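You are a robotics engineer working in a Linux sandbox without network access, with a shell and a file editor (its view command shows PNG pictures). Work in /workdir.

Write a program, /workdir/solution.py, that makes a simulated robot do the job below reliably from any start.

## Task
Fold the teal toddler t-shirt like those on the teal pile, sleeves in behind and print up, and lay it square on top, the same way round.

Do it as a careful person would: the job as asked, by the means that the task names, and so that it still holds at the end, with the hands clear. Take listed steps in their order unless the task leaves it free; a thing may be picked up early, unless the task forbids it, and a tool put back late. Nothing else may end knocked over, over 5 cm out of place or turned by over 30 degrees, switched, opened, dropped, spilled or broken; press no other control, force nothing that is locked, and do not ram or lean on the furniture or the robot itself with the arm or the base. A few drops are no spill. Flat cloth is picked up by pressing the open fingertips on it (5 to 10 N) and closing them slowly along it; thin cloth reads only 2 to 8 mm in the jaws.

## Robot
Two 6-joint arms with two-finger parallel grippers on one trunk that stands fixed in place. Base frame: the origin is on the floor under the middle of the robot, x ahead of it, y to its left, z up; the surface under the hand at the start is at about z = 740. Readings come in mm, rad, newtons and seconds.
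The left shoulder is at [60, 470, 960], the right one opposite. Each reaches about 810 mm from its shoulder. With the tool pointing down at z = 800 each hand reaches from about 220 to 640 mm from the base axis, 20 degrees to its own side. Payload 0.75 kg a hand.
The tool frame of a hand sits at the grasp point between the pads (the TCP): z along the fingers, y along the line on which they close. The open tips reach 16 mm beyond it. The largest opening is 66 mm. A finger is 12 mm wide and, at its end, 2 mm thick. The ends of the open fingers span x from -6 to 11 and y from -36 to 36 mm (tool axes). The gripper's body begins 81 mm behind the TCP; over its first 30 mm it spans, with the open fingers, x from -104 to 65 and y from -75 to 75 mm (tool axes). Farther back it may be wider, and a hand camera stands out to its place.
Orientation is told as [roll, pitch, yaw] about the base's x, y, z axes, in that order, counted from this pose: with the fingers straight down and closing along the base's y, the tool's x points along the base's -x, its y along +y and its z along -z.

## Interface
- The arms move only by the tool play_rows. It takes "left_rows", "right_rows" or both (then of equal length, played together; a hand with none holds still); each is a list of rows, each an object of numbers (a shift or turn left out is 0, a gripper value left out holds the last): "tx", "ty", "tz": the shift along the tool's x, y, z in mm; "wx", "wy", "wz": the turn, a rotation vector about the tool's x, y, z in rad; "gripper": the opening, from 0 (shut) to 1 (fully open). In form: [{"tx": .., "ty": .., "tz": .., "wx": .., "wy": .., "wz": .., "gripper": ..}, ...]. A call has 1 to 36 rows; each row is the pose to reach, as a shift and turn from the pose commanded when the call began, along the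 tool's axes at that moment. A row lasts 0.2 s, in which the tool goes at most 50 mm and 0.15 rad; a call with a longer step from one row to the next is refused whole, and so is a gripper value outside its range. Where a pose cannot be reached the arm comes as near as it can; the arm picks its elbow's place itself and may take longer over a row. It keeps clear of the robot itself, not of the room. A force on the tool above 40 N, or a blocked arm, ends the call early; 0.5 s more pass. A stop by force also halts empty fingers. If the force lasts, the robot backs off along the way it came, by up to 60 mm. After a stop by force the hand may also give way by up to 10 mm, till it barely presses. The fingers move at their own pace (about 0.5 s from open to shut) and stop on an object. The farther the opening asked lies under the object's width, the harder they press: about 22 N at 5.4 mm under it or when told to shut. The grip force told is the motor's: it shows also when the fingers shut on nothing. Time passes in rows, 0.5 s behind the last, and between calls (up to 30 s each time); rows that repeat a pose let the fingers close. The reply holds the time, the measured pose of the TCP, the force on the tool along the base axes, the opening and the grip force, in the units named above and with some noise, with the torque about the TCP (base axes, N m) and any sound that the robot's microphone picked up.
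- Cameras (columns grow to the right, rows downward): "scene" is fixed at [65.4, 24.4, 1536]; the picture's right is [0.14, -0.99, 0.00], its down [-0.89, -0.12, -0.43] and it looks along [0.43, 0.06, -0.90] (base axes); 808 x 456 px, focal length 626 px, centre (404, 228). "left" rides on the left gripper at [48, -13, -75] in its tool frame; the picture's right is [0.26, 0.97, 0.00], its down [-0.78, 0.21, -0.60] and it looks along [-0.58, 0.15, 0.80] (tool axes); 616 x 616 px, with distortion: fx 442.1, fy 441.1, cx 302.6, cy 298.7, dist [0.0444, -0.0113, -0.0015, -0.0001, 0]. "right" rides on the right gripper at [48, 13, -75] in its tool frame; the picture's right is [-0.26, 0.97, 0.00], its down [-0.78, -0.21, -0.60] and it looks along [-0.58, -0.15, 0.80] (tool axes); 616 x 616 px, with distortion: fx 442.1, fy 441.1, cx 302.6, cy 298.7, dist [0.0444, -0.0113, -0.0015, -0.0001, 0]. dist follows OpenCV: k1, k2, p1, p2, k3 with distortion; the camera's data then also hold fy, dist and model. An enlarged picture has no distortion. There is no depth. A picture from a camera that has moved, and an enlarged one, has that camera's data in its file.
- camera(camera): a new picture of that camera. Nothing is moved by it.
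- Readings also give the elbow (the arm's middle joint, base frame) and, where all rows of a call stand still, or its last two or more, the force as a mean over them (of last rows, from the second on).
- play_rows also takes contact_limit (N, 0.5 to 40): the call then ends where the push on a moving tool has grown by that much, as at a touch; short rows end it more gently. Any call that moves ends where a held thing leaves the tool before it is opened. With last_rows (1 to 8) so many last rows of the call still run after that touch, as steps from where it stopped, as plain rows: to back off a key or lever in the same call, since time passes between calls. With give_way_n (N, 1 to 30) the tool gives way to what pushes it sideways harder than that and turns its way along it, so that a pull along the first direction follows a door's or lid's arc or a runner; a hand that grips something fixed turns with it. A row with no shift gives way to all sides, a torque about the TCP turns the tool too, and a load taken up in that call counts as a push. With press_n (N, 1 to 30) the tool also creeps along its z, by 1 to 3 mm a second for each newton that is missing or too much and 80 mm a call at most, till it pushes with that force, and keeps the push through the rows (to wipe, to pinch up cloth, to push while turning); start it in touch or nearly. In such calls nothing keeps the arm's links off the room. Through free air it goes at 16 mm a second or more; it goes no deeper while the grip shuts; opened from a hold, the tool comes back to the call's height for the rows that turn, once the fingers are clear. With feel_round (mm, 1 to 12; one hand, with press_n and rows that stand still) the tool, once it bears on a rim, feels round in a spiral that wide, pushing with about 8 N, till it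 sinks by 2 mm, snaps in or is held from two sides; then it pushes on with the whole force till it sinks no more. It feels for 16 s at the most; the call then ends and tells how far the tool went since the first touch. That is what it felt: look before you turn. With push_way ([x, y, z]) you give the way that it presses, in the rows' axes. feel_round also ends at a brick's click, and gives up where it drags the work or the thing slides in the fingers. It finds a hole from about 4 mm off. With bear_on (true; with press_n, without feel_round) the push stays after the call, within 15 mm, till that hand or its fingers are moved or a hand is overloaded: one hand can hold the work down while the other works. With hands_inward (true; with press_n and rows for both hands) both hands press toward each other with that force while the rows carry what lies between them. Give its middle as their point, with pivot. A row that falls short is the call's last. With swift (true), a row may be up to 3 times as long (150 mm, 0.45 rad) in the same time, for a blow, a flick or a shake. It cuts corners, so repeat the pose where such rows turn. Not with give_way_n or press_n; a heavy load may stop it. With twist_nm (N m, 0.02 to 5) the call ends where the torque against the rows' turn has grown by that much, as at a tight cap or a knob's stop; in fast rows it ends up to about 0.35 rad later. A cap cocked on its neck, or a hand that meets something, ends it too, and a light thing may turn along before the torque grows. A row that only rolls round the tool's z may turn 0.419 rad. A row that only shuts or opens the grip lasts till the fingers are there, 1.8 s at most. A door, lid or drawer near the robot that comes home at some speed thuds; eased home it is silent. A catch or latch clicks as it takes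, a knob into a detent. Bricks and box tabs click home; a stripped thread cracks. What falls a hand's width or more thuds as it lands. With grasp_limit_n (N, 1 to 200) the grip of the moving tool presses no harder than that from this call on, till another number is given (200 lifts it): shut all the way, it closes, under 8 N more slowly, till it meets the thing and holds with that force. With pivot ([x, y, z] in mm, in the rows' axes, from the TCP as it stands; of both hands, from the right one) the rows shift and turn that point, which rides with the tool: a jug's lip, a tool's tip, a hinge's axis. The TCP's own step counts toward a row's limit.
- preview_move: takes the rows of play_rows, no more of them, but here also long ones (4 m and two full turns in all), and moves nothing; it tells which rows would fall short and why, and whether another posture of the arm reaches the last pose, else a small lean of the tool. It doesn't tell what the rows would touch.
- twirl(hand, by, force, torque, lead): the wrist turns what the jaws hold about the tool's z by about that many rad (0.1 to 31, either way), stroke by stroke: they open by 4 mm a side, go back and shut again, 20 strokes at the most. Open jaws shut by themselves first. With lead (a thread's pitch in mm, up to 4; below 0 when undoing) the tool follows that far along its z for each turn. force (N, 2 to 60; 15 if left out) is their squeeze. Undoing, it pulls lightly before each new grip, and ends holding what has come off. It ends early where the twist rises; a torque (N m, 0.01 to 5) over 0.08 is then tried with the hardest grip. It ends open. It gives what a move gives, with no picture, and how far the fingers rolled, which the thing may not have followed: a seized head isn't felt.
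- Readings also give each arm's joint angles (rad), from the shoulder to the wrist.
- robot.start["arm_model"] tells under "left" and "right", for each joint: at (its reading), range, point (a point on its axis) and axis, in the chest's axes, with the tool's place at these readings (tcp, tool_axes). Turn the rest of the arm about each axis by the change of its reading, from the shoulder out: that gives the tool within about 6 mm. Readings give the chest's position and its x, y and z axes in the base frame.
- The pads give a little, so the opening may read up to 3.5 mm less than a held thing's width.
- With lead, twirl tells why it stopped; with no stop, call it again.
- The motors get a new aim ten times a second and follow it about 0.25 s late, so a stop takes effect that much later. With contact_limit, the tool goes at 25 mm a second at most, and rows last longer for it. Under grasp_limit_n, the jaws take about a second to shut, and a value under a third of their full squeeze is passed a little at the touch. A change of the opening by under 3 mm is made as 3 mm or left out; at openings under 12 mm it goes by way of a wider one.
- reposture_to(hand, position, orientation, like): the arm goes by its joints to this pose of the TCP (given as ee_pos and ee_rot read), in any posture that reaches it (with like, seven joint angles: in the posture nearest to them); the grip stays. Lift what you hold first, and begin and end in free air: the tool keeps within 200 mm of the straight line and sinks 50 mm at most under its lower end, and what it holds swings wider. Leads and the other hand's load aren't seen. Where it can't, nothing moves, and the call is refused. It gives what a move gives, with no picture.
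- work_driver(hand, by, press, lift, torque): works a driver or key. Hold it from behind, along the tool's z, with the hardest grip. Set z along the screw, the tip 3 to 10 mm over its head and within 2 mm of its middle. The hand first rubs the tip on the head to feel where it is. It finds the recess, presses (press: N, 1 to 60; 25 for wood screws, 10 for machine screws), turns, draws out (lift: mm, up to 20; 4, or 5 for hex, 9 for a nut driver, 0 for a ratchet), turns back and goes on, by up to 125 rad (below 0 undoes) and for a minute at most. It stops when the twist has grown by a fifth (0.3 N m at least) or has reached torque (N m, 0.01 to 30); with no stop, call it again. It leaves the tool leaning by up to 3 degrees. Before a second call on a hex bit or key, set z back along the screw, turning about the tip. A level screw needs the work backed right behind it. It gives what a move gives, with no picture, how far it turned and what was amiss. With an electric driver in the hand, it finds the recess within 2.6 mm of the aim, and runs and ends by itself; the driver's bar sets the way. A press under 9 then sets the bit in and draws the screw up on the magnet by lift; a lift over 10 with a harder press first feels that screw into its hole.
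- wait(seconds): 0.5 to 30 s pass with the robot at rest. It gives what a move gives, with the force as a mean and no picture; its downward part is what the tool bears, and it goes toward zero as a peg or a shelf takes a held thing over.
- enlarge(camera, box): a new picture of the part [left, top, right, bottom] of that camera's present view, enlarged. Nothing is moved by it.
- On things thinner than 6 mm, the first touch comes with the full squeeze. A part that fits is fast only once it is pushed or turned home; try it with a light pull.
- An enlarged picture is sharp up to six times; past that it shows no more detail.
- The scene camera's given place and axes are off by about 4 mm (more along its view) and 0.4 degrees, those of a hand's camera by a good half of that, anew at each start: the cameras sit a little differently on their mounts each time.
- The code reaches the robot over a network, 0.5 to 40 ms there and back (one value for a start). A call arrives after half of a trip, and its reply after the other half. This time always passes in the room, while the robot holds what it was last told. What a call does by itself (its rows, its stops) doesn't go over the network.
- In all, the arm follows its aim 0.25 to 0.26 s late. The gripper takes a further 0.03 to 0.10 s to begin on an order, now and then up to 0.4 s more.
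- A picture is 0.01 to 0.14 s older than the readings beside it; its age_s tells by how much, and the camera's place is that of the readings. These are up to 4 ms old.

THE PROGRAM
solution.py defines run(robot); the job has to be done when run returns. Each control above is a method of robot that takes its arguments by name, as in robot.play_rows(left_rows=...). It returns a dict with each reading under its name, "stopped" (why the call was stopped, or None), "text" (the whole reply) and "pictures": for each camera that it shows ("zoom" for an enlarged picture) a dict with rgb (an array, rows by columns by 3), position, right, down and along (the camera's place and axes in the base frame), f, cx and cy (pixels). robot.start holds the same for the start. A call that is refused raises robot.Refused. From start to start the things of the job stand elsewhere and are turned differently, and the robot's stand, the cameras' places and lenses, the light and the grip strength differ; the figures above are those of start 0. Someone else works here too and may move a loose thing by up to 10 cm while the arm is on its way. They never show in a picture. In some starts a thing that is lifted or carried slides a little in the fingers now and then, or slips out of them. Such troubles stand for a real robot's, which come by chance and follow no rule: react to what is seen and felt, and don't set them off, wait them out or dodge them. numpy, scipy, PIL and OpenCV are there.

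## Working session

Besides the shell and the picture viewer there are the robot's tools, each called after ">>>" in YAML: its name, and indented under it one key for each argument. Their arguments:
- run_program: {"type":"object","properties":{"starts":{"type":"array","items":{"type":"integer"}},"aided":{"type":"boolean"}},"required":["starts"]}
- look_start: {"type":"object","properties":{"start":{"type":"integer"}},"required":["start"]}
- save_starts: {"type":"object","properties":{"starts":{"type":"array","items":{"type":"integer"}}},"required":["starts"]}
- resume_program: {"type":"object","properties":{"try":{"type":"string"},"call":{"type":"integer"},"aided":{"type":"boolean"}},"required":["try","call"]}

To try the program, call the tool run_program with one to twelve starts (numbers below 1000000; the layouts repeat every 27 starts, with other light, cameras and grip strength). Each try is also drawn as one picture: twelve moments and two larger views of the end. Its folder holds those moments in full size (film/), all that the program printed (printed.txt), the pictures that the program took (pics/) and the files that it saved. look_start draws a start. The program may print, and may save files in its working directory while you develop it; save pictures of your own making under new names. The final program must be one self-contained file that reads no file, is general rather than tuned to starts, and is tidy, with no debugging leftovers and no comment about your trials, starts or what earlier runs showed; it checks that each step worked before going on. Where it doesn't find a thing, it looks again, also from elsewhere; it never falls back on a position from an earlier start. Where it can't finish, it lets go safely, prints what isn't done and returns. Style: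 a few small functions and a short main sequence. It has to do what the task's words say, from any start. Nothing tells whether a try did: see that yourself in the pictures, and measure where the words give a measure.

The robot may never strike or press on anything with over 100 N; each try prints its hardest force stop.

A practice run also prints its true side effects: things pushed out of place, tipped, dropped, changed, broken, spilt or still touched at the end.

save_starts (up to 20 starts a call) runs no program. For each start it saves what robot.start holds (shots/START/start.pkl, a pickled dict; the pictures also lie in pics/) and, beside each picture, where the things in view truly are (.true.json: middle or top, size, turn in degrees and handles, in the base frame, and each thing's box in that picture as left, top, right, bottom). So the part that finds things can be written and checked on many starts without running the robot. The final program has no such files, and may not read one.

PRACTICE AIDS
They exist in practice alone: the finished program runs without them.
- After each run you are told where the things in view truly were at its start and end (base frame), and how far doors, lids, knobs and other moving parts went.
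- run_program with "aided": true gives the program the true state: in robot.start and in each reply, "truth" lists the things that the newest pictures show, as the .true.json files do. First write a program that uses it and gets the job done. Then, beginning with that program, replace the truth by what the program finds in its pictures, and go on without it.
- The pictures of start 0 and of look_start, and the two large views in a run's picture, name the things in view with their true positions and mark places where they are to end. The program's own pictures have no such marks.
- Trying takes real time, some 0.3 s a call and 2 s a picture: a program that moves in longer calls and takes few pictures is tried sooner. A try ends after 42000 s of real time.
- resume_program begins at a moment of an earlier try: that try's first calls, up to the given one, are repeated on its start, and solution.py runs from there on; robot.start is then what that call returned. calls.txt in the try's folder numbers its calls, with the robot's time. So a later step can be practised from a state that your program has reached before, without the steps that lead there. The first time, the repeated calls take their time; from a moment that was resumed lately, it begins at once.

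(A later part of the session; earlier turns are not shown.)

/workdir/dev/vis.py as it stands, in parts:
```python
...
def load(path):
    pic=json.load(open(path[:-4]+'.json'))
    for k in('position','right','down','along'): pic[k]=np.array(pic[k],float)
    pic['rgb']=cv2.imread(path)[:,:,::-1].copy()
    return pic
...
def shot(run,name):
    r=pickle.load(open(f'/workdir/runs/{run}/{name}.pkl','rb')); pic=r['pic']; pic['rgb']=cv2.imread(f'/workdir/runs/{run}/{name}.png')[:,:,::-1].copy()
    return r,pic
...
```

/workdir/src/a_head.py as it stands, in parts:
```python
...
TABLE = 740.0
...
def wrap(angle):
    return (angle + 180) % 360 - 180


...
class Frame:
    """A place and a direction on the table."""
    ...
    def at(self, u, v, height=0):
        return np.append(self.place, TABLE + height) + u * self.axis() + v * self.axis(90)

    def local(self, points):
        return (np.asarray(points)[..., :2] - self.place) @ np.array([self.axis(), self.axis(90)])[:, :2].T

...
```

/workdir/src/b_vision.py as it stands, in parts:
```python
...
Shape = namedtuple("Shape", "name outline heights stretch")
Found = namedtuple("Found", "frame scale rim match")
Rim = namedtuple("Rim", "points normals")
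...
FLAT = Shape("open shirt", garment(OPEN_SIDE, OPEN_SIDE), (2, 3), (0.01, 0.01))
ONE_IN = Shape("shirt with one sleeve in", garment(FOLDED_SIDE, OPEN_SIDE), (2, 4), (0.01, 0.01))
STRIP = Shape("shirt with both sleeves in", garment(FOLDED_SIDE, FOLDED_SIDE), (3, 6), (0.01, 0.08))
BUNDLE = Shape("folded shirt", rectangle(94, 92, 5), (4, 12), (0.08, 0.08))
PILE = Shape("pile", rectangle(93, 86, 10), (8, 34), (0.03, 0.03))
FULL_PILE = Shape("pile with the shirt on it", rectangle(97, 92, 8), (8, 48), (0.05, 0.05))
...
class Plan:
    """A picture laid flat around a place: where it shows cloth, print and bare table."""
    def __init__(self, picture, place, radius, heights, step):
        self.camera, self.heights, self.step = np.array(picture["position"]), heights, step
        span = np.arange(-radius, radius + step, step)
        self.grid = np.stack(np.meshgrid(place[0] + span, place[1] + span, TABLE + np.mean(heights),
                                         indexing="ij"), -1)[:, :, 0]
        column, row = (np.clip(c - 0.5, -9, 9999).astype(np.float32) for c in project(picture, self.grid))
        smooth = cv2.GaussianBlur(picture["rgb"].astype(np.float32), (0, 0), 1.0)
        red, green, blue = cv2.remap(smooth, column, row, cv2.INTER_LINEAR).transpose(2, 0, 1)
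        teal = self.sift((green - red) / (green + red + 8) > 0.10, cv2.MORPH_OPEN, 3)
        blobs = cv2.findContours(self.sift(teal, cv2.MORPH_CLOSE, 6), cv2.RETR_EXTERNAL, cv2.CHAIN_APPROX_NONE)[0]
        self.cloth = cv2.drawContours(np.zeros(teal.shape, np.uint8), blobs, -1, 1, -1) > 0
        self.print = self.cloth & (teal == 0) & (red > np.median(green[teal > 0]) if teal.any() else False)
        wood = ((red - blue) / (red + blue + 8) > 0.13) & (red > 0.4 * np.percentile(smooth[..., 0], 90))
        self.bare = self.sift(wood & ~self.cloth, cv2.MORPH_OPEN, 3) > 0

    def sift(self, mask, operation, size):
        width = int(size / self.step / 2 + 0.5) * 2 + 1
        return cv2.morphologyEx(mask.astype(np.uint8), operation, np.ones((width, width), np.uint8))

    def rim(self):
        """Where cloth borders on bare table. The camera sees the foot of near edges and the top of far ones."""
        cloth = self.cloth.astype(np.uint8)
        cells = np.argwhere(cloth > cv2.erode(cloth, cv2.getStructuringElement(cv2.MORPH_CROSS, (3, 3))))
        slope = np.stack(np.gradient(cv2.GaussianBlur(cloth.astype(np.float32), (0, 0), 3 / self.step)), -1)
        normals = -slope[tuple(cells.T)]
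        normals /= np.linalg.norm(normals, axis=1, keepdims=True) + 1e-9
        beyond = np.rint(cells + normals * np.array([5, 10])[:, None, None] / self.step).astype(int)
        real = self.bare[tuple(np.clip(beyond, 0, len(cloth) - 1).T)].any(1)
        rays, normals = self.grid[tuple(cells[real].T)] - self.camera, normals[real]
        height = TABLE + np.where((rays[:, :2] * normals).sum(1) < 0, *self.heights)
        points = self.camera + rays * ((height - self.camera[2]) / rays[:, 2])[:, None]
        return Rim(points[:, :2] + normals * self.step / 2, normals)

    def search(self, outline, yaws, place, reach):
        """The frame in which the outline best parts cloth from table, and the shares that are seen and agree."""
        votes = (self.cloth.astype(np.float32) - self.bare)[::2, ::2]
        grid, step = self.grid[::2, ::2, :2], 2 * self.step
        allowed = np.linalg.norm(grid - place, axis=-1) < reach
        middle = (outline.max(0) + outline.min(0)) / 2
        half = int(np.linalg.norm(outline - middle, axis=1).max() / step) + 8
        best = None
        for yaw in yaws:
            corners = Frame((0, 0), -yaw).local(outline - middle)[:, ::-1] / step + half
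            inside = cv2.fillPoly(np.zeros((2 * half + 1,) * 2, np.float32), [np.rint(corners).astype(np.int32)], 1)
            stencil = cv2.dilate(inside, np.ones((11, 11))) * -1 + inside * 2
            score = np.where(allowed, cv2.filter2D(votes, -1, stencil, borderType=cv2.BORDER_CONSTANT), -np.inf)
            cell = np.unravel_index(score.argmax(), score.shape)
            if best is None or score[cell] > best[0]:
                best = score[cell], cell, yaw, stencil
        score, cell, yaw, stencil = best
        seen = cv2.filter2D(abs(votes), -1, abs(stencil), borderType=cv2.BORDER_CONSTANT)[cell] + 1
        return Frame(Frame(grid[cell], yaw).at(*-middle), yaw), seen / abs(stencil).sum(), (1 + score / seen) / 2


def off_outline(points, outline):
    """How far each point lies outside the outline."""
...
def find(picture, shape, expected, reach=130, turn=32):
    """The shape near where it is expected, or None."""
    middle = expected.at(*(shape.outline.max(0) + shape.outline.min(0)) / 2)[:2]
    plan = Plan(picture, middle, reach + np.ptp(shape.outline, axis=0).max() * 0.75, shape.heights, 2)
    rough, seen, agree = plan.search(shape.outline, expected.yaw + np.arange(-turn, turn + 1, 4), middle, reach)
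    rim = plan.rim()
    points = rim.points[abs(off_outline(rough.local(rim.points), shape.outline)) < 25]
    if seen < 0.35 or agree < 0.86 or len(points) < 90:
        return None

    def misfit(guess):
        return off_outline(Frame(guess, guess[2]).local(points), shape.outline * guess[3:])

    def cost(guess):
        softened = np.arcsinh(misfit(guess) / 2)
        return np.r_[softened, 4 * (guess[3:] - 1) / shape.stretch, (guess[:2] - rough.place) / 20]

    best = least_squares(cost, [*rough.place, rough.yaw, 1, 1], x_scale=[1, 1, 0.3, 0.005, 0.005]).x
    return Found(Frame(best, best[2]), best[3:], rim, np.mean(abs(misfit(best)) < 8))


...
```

View /workdir/runs/024_start283/film.png

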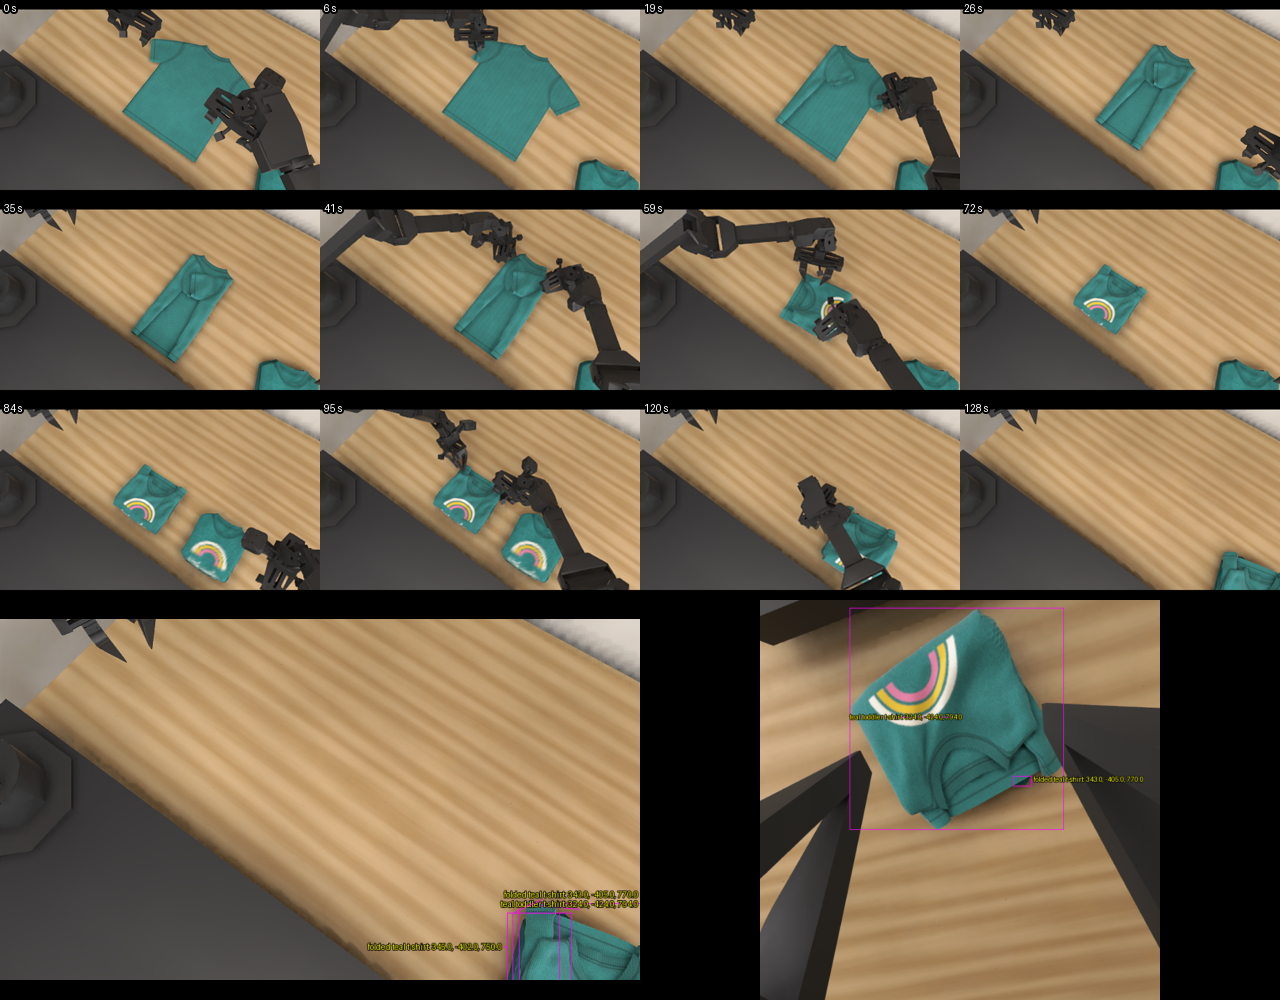

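```bash
cd /workdir; cat dev/vis.py dev/t2.py; cat runs/024_start283/calls.txt | head -20; python3 -c "
import pickle
s=pickle.load(open('shots/0/start.pkl','rb'))
print({k:(type(v).__name__) for k,v in s.items()})
print(s['text'][:1500])
print({k:(v if k!='rgb' else v.shape) for k,v in s['pictures']['left'].items()})
"
```

```text
import numpy as np, cv2, json
def load(path):
    pic=json.load(open(path[:-4]+'.json'))
    for k in('position','right','down','along'): pic[k]=np.array(pic[k],float)
    pic['rgb']=cv2.imread(path)[:,:,::-1].copy()
    return pic
def project(pic,P):
    d=np.asarray(P,float)-pic['position']
    z=np.maximum(d@pic['along'],1e-3); x=d@pic['right']/z; y=d@pic['down']/z
    if 'dist' in pic:
        k1,k2,p1,p2,k3=pic['dist']; r=np.minimum(x*x+y*y,2.5); s=1+k1*r+k2*r*r+k3*r**3
        x,y=x*s+2*p1*x*y+p2*(r+2*x*x),y*s+p1*(r+2*y*y)+2*p2*x*y
    return np.stack([pic['cx']+pic['f']*x,pic['cy']+pic.get('fy',pic['f'])*y],-1)
def top(pic,z=742,x=(720,140),y=(450,-680),res=1):
    X,Y=np.meshgrid(np.arange(x[0],x[1],-res),np.arange(y[0],y[1],-res),indexing='ij')
    uv=project(pic,np.stack([X,Y,np.full(X.shape,z)],-1)).astype(np.float32)-0.5
    return cv2.remap(pic['rgb'],uv[...,0],uv[...,1],cv2.INTER_CUBIC)
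def local(pic,o,yaw,z=742,u=(450,-50),v=(260,-260),res=1,grid=True):
    U,V=np.meshgrid(np.arange(u[0],u[1],-res),np.arange(v[0],v[1],-res),indexing='ij')
    c,s=np.cos(yaw),np.sin(yaw)
    uv=project(pic,np.stack([o[0]+c*U-s*V,o[1]+s*U+c*V,np.full(U.shape,z)],-1)).astype(np.float32)-0.5
    im=cv2.remap(pic['rgb'],uv[...,0],uv[...,1],cv2.INTER_CUBIC)
    if grid:
        for a in range(-500,500,50):
            r=int((u[0]-a)/res); q=int((v[0]-a)/res)
            cv2.line(im,(0,r),(8,r),(255,255,0),1); cv2.putText(im,str(a),(10,r+4),0,0.35,(255,255,0))
            cv2.line(im,(q,0),(q,8),(255,255,0),1); cv2.putText(im,str(a),(q-10,20),0,0.35,(255,255,0))
        for a in(-90,0,90):
            q=int((v[0]-a)/res); im[::4,q]=(255,0,255)
    return im
def save(im,name='/workdir/m.png'): cv2.imwrite(name,np.ascontiguousarray(im[:,:,::-1]))
import pickle
from scipy.optimize import least_squares
from scipy.spatial.transform import Rotation as Rot
def shot(run,name):
    r=pickle.load(open(f'/workdir/runs/{run}/{name}.pkl','rb')); pic=r['pic']; pic['rgb']=cv2.imread(f'/workdir/runs/{run}/{name}.png')[:,:,::-1].copy()
    return r,pic
def axes(pic):
    A=np.stack([pic['right'],pic['down'],pic['along']],1); u,_,v=np.linalg.svd(A); return u@v
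def rays(pic,uv):
    K=np.array([[pic['f'],0,pic['cx']],[0,pic.get('fy',pic['f']),pic['cy']],[0,0,1]])
    n=cv2.undistortPoints(np.asarray(uv,float).reshape(-1,1,2),K,np.asarray(pic.get('dist',np.zeros(5)),float)).reshape(-1,2)
    return np.c_[n,np.ones(len(n))]
def masks(rgb):
    f=cv2.GaussianBlur(rgb.astype(np.float32),(0,0),1.0); R,G,B=f[...,0],f[...,1],f[...,2]
    t=(G-R)/(G+R+8); w=(R-B)/(R+B+8)
    return t,w
def edge_points(pic,n=400):
    t,w=masks(pic['rgb']); teal=(t>0.10).astype(np.uint8); wood=((w>0.13)&(t<0)).astype(np.uint8)
    teal=cv2.morphologyEx(teal,cv2.MORPH_OPEN,np.ones((3,3)))
    wood=cv2.dilate(cv2.erode(wood,np.ones((5,5))),np.ones((13,13)))
    e=(teal>0)&(cv2.erode(teal,np.ones((3,3)),borderValue=1)==0)&(wood>0)
    v,u=np.nonzero(e); k=np.linspace(0,len(u)-1,min(n,len(u))).astype(int)
    return np.c_[u[k],v[k]]+0.5
HALF=np.array([(0,150.1),(232.7,150.3),(217.2,188.2),(297.1,238.5),(307.7,228.9),(336,179.8),(354.7,142.1),(388.2,61.6),(398.9,49.9),(389,32.4),(384.6,11.6)])
OUT=np.vstack([HALF,HALF[::-1]*[1,-1]])
def poly_dist(P,poly):
    a=poly; d=np.roll(poly,-1,0)-a
    t=np.clip(((P[:,None]-a)*d).sum(-1)/(d*d).sum(-1),0,1); r=P[:,None]-a-t[...,None]*d
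    D=np.hypot(r[...,0],r[...,1]); k=D.argmin(1); i=np.arange(len(P))
    return D[i,k]*np.sign(d[k,0]*r[i,k,1]-d[k,1]*r[i,k,0])
def tframe(t):
    c=np.array(t['own_corners']);h=(c[0]+c[1])[:2]/2;d=np.array(t['neck'])[:2]-h
    return h,np.arctan2(d[1],d[0])
def to_frame(P,o,yaw):
    c,s=np.cos(yaw),np.sin(yaw); return (P[:,:2]-o)@np.array([[c,-s],[s,c]])
def fk(m,q):
    R=np.eye(3); t=np.zeros(3)
    for p,a,d in zip(m['point'],m['axis'],np.array(q)-m['at']):
        Q=Rot.from_rotvec(np.array(a)*d).as_matrix(); t=t+R@(p-Q@p); R=R@Q
    return R@m['tcp']+t+[0,0,960], R@np.array(m['tool_axes']).T
def ik(m,p,R):
    f=lambda q:(lambda P,Q:np.r_[P-p,200*Rot.from_matrix(Q@R.T).as_rotvec(),q[2]])(*fk(m,q))
    return least_squares(f,m['at']).x
import sys,glob,json,pickle,time,os; sys.path.insert(0,'/workdir/dev')
import vis
exec(open('/workdir/src/a_head.py').read()+open('/workdir/src/b_vision.py').read())
np.set_printoptions(precision=2,suppress=True,linewidth=150)
def arr(p): return {**p,**{k:np.array(p[k],float) for k in('position','right','down','along')}}
def draw(pic,f,shape,size=300):
    im=pic['rgb'].copy()
    if f is not None:
        P=np.array([f.frame.at(u,v,np.mean(shape.heights)) for u,v in shape.outline*f.scale]); cv2.polylines(im,[np.int32(np.stack(project(pic,P),-1))],True,(255,0,0),2)
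        for x,y in np.stack(project(pic,np.c_[f.rim.points,np.full(len(f.rim.points),TABLE+np.mean(shape.heights))]),-1)[::2]: cv2.circle(im,(int(x),int(y)),1,(255,255,0))
    return cv2.resize(im,(size,size*im.shape[0]//im.shape[1]),interpolation=cv2.INTER_AREA)
if __name__=='__main__':
  ims=[]
  for run in sorted(glob.glob('runs/018*')+glob.glob('runs/024*')):
    run=os.path.basename(run); out=run+' '
    if not os.path.exists(f'runs/{run}/pile.pkl'): continue
    r,p=vis.shot(run,'pile'); p=arr(p); t=max([t for t in r['truth'] if 'folded' in t['name']],key=lambda t:t['centre'][2]); T=Frame(t['centre'],t['yaw']+90)
    f=find(p,PILE,Frame((400,-400),0),220,44); ims.append(draw(p,f,PILE,250))
    if f is None: out+='pile none'
    else:
        pl=Plan(p,f.frame.place,110,PILE.heights,2); c=f.frame.local(pl.grid[pl.print])
        out+=f'pile {T.local(f.frame.place).round()} {wrap(f.frame.yaw-T.yaw):.1f} {f.scale} {f.match:.2f} print {len(c)*4} {c.mean(0).round()}'
    if run.startswith('024'):
        r,p=vis.shot(run,'leftend'); f=find(arr(p),ONE_IN,Frame((255,14),0),60,12); out+=' | one '+('none' if f is None else f'{f.frame.place.round()} {f.match:.2f}')
        r,p=vis.shot(run,'rightend'); f=find(arr(p),STRIP,Frame((255,14),0),60,12); out+=' | strip '+('none' if f is None else f'{f.frame.place.round()} {f.frame.yaw:.1f} {f.scale[1]:.2f} {f.match:.2f}')
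    print(out)
  while len(ims)%6: ims.append(ims[0]*0)
  vis.save(np.vstack([np.hstack(ims[i:i+6]) for i in range(0,len(ims),6)]))
1 0.1 s camera
2 1.8 s play_rows
3 1.8 s camera
4 1.8 s camera
5 3.8 s play_rows
6 4.9 s play_rows
7 6.4 s play_rows
8 9.6 s play_rows
9 13.3 s play_rows
10 13.3 s camera
11 16.0 s play_rows
12 17.1 s play_rows
13 18.7 s play_rows
14 21.8 s play_rows
15 25.7 s play_rows
16 25.7 s camera
17 29.9 s play_rows
18 32.5 s play_rows
19 35.2 s play_rows
20 35.2 s enlarge
{'stopped': 'NoneType', 'text': 'str', 'clock': 'float', 'left_ee_pos': 'list', 'left_ee_rot': 'list', 'left_contact_force': 'list', 'left_ft_torque': 'list', 'left_finger_gap': 'float', 'left_gripper_force': 'float', 'left_joint angles': 'list', 'left_elbow': 'list', 'right_ee_pos': 'list', 'right_ee_rot': 'list', 'right_contact_force': 'list', 'right_ft_torque': 'list', 'right_finger_gap': 'float', 'right_gripper_force': 'float', 'right_joint angles': 'list', 'right_elbow': 'list', 'chest position': 'list', 'chest axes': 'list', 'pictures': 'dict', 'arm_model': 'dict'}
clock: 0.0
left_ee_pos: [387.1, 221.3, 1028.4]
left_ee_rot: [0.006, 0.009, 0.0]
left_contact_force: [-0.2, -0.5, -0.3]
left_ft_torque: [0.01, 0.01, 0.0]
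left_finger_gap: 65.9
left_gripper_force: 0.1
left_joint angles: [0.649, 0.185, 0.0, 1.438, 0.002, 1.529, 0.649]
left_elbow: [150.1, 401.2, 1244.2]
right_ee_pos: [340.6, -96.4, 978.4]
right_ee_rot: [-0.009, 0.007, 0.004]
right_contact_force: [0.1, -1.0, -0.2]
right_ft_torque: [-0.01, -0.02, -0.03]
right_finger_gap: 65.9
right_gripper_force: 0.0
right_joint angles: [0.927, 0.4, 0.0, 1.29, 0.0, 1.464, 0.922]
right_elbow: [163.1, -332.8, 1213.1]
chest position: [0.0, 0.1, 959.9]
chest axes: [[1.0, 0.0004, 0.0], [-0.0004, 1.0, 0.0], [0.0, 0.0, 1.0]]
{'position': array([ 341.5,  208.2, 1103.4]), 'right': array([-0.2569,  0.9664,  0.007 ]), 'down': array([0.7798, 0.2031, 0.5922]), 'along': array([ 0.5708,  0.1576, -0.8058]), 'f': 442.1, 'cx': 302.6, 'cy': 298.7, 'fy': 441.1, 'dist': array([ 0.0444, -0.0113, -0.0015, -0.0001,  0.    ]), 'model': 'radial', 'age_s': 0.042, 'rgb': (616, 616, 3)}
```

```bash
cd /workdir; python3 - <<'E'
s=open('src/b_vision.py').read()
s=s.replace('''Found = namedtuple("Found", "frame scale rim match")''','''Found = namedtuple("Found", "frame scale rim motif")''')
s=s.replace('''        self.bare = self.sift(wood & ~self.cloth, cv2.MORPH_OPEN, 3) > 0
''','''        self.bare = self.sift(wood & (self.sift(self.cloth, cv2.MORPH_CLOSE, 30) == 0), cv2.MORPH_OPEN, 3) > 0
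''')
s=s.replace('''        rays, normals = self.grid[tuple(cells[real].T)] - self.camera, normals[real]
        height = TABLE + np.where((rays[:, :2] * normals).sum(1) < 0, *self.heights)
        points = self.camera + rays * ((height - self.camera[2]) / rays[:, 2])[:, None]
        return Rim(points[:, :2] + normals * self.step / 2, normals)
''','''        points, normals = self.grid[tuple(cells[real].T)], normals[real]
        near = ((points - self.camera)[:, :2] * normals).sum(1) < 0
        return Rim(self.raised(points, np.where(near, *self.heights)) + normals * self.step / 2, normals)

    def raised(self, points, height):
        """Where things that show at these points of the plan are, if they lie at this height."""
        rays = points - self.camera
        return (self.camera + rays * ((TABLE + height - self.camera[2]) / rays[:, 2])[:, None])[:, :2]
''')
s=s.replace('''the outline best parts cloth from table, and the shares that are seen and agree."""''','''the outline best parts cloth from table."""''')
s=s.replace('''best = score[cell], cell, yaw, stencil
        score, cell, yaw, stencil = best
        seen = cv2.filter2D(abs(votes), -1, abs(stencil), borderType=cv2.BORDER_CONSTANT)[cell] + 1
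        return Frame(Frame(grid[cell], yaw).at(*-middle), yaw), seen / abs(stencil).sum(), (1 + score / seen) / 2
''','''best = score[cell], Frame(Frame(grid[cell], yaw).at(*-middle), yaw)
        return best[1]

    def match(self, frame, outline):
        """The shares of a band along the outline that are seen, and that show cloth within and table without."""
        cloth, bare = self.cloth[::3, ::3].ravel(), self.bare[::3, ::3].ravel()
        outside = off_outline(frame.local(self.grid[::3, ::3]).reshape(-1, 2), outline)
        band = (abs(outside) > 12) & (abs(outside) < 28)
        seen = band & (cloth | bare)
        return seen.sum() / band.sum(), (seen & (cloth == (outside < 0))).sum() / (seen.sum() + 1)
''')
s=s.replace('''    rough, seen, agree = plan.search(''','''    rough = plan.search(''')
s=s.replace('''    if seen < 0.35 or agree < 0.86 or len(points) < 90:
        return None

    def misfit(guess):
        return off_outline(Frame(guess, guess[2]).local(points), shape.outline * guess[3:])

    def cost(guess):
        softened = np.arcsinh(misfit(guess) / 2)
        return np.r_[softened, 4 * (guess[3:] - 1) / shape.stretch, (guess[:2] - rough.place) / 20]
''','''    if len(points) < 90:
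        return None

    def cost(guess):
        misfit = off_outline(Frame(guess, guess[2]).local(points), shape.outline * guess[3:])
        return np.r_[np.arcsinh(misfit / 2), 4 * (guess[3:] - 1) / shape.stretch, (guess[:2] - rough.place) / 20]
''')
s=s.replace('''    return Found(Frame(best, best[2]), best[3:], rim, np.mean(abs(misfit(best)) < 8))
''','''    frame, scale = Frame(best, best[2]), best[3:]
    seen, agreeing = plan.match(frame, shape.outline * scale)
    if seen < 0.35 or agreeing < 0.93:
        return None
    motif = plan.raised(plan.grid[plan.print], shape.heights[1] + 6)
    return Found(frame, scale, rim, motif[off_outline(frame.local(motif), shape.outline) < 15])
''')
open('src/b_vision.py','w').write(s)
E
cat > dev/t5.py <<'E'
import sys,glob,json,pickle,time,os; sys.path.insert(0,'/workdir/dev')
import vis
exec(open('/workdir/src/a_head.py').read()+open('/workdir/src/b_vision.py').read())
np.set_printoptions(precision=2,suppress=True,linewidth=150)
def arr(p): return {**p,**{k:np.array(p[k],float) for k in('position','right','down','along')}}
_m=Plan.match; LAST=[None]
def m(s,*a):
    LAST[0]=np.round(_m(s,*a),2); return _m(s,*a)
Plan.match=m
def F(p,*a):
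    LAST[0]=None; f=find(arr(p),*a); return f,f'{LAST[0]}'
if __name__=='__main__':
  for run in sorted(glob.glob('runs/018*')+glob.glob('runs/024*')):
    run=os.path.basename(run); out=run+' '
    if not os.path.exists(f'runs/{run}/pile.pkl'): continue
    r,p=vis.shot(run,'pile'); t=max([t for t in r['truth'] if 'folded' in t['name']],key=lambda t:t['centre'][2]); T=Frame(t['centre'],t['yaw']+90)
    f,q=F(p,PILE,Frame((400,-400),0),220,44)
    out+='pile '+q+(' none' if f is None else f' {T.local(f.frame.place).round()} {wrap(f.frame.yaw-T.yaw):.1f} {len(f.motif)*4}')
    if run.startswith('024'):
        for n in('leftend','rightend'):
          r,p=vis.shot(run,n); out+=' | '+' '.join(F(p,sh,Frame((255,14),0),60,12)[1] for sh in(FLAT,ONE_IN,STRIP))
        for n,sh,E in(('half',BUNDLE,Frame((400,0),180)),('placed',FULL_PILE,Frame((350,-160),0))):
          if os.path.exists(f'runs/{run}/{n}.pkl'):
            r,p=vis.shot(run,n); f,q=F(p,sh,E); out+=f' | {n} {q} '+('' if f is None else f'{len(f.motif)*4} {f.frame.local(f.motif).mean(0).round()}')
    print(out)
  for s in range(0,14):
    st=pickle.load(open(f'shots/{s}/start.pkl','rb')); t0=time.time(); f,q=F(st['pictures']['scene'],FLAT,Frame((235,50),0),200,40); print(s,q,f and f.frame.place.round(),round(time.time()-t0,1),end='; ')
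E
python3 dev/t5.py
```

```text
018_start13 pile [0.99 1.  ] [-4. -1.] 2.2 5708
018_start27 pile [0.78 0.99] [  8. -23.] -1.5 80
018_start28 pile [0.98 1.  ] [3. 3.] -2.1 5484
018_start31 pile [0.97 1.  ] [ 2. 11.] -3.6 5424
018_start34 pile [0.63 1.  ] [-2. -5.] -2.5 80
018_start36 pile [0.89 1.  ] [ -3. -12.] 3.2 5836
018_start37 pile [0.86 1.  ] [-12.  28.] -0.7 5920
018_start38 pile [0.92 1.  ] [-7. -9.] -4.1 5564
018_start39 pile [0.95 1.  ] [-14.   8.] 0.5 5828
018_start40 pile [0.96 1.  ] [-4. -6.] 2.3 5628
018_start67 pile [0.97 1.  ] [-7. -9.] 2.4 5392
018_start94 pile [0.98 1.  ] [-1. -2.] 2.2 5744
024_start121 pile [0.97 1.  ] [-4. -6.] 2.6 5828 | [0.63 0.84] [0.67 0.99] [0.65 0.78] | [0.62 0.75] [0.63 0.76] [0.66 1.  ] | half [0.78 1.  ] 0 [nan nan]
024_start13 pile [0.99 1.  ] [-4. -1.] 2.2 5708 | [0.99 0.83] [1. 1.] [1.   0.85] | [1.   0.74] [0.99 0.78] [1. 1.] | half [1. 1.] 0 [nan nan]
024_start148 pile [1. 1.] [-6. -8.] 2.3 5824 | [0.56 0.83] [0.57 1.  ] [0.61 0.83] | [0.57 0.79] [0.56 0.82] [0.6 1. ] | half [0.65 1.  ] 0 [nan nan]
024_start175 pile [0.97 1.  ] [-3. -8.] 2.1 5636 | [0.65 0.91] [0.76 0.99] [0.77 0.79] | [0.59 0.79] [0.67 0.79] [0.71 1.  ]
024_start202 pile [0.99 1.  ] [-4. -4.] 2.2 5820 | [1.   0.85] [1. 1.] [1.   0.82] | [1.   0.66] [1.   0.81] [1. 1.] | half [1. 1.] 4784 [-44.   0.]
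024_start229 pile [0.96 1.  ] [-1. -7.] 2.5 5672 | [0.66 0.89] [0.74 0.99] [0.72 0.73] | [0.61 0.73] [0.69 0.76] [0.7 1. ] | half [1.   0.88] 
024_start256 pile [0.95 1.  ] [-1. -8.] 2.3 5724 | [1.   0.83] [1.   0.99] [1.   0.84] | [1.   0.68] [0.98 0.8 ] [1. 1.] | half [1.   0.91] 
024_start283 pile [0.97 1.  ] [ -9. -11.] 2.5 5648 | [1.   0.84] [1. 1.] [1.   0.85] | [1.   0.68] [1.  0.8] [1. 1.] | half [1. 1.] 4136 [-52.  -8.] | placed [0.95 0.99] 4480 [-54. -12.]
024_start310 pile [0.99 1.  ] [-5. -5.] 2.2 6168 | [0.64 0.79] [0.63 0.99] [0.69 0.84] | [0.64 0.75] [0.62 0.86] [0.7 1. ] | half [0.94 1.  ] 12 [-49. -34.]
024_start40 pile [0.96 1.  ] [-4. -6.] 2.3 5628 | [1.   0.83] [1.   0.99] [1.   0.82] | [1.   0.66] [0.99 0.8 ] [1. 1.] | half [1. 1.] 0 [nan nan]
024_start67 pile [0.97 1.  ] [ -7. -10.] 2.7 5408 | [1.   0.84] [1. 1.] [1.   0.82] | [1.   0.68] [1.   0.79] [1. 1.] | half [1. 1.] 8 [55. 88.]
024_start94 pile [0.98 1.  ] [-2. -2.] 2.4 5740 | [1.   0.82] [1. 1.] [1.   0.86] | [0.99 0.68] [0.99 0.82] [1. 1.] | half [1. 1.] 0 [nan nan]
0 [0.89 0.99] [235. 109.] 0.5; 1 [0.82 0.99] [222.  64.] 0.5; 2 [0.82 1.  ] [250.  50.] 0.5; 3 [0.86 0.99] [223. -39.] 0.5; 4 [0.67 0.99] [231.  25.] 0.4; 5 [0.95 0.99] [230.  73.] 0.5; 6 [0.86 0.99] [204.  16.] 0.5; 7 [0.97 1.  ] [255.  71.] 0.5; 8 [0.72 0.99] [217. 102.] 0.4; 9 [0.74 0.99] [258. 152.] 0.4; 10 [0.84 0.99] [248. -24.] 0.4; 11 [0.8  0.99] [237. 104.] 0.5; 12 [0.44 0.99] [214. -96.] 0.4; 13 [0.83 1.  ] [252.  13.] 0.4; /workdir/dev/t5.py:24: RuntimeWarning: Mean of empty slice.
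  r,p=vis.shot(run,n); f,q=F(p,sh,E); out+=f' | {n} {q} '+('' if f is None else f'{len(f.motif)*4} {f.frame.local(f.motif).mean(0).round()}')
numpy/_core/_methods.py:136: RuntimeWarning: invalid value encountered in divide
  ret = um.true_divide(
```

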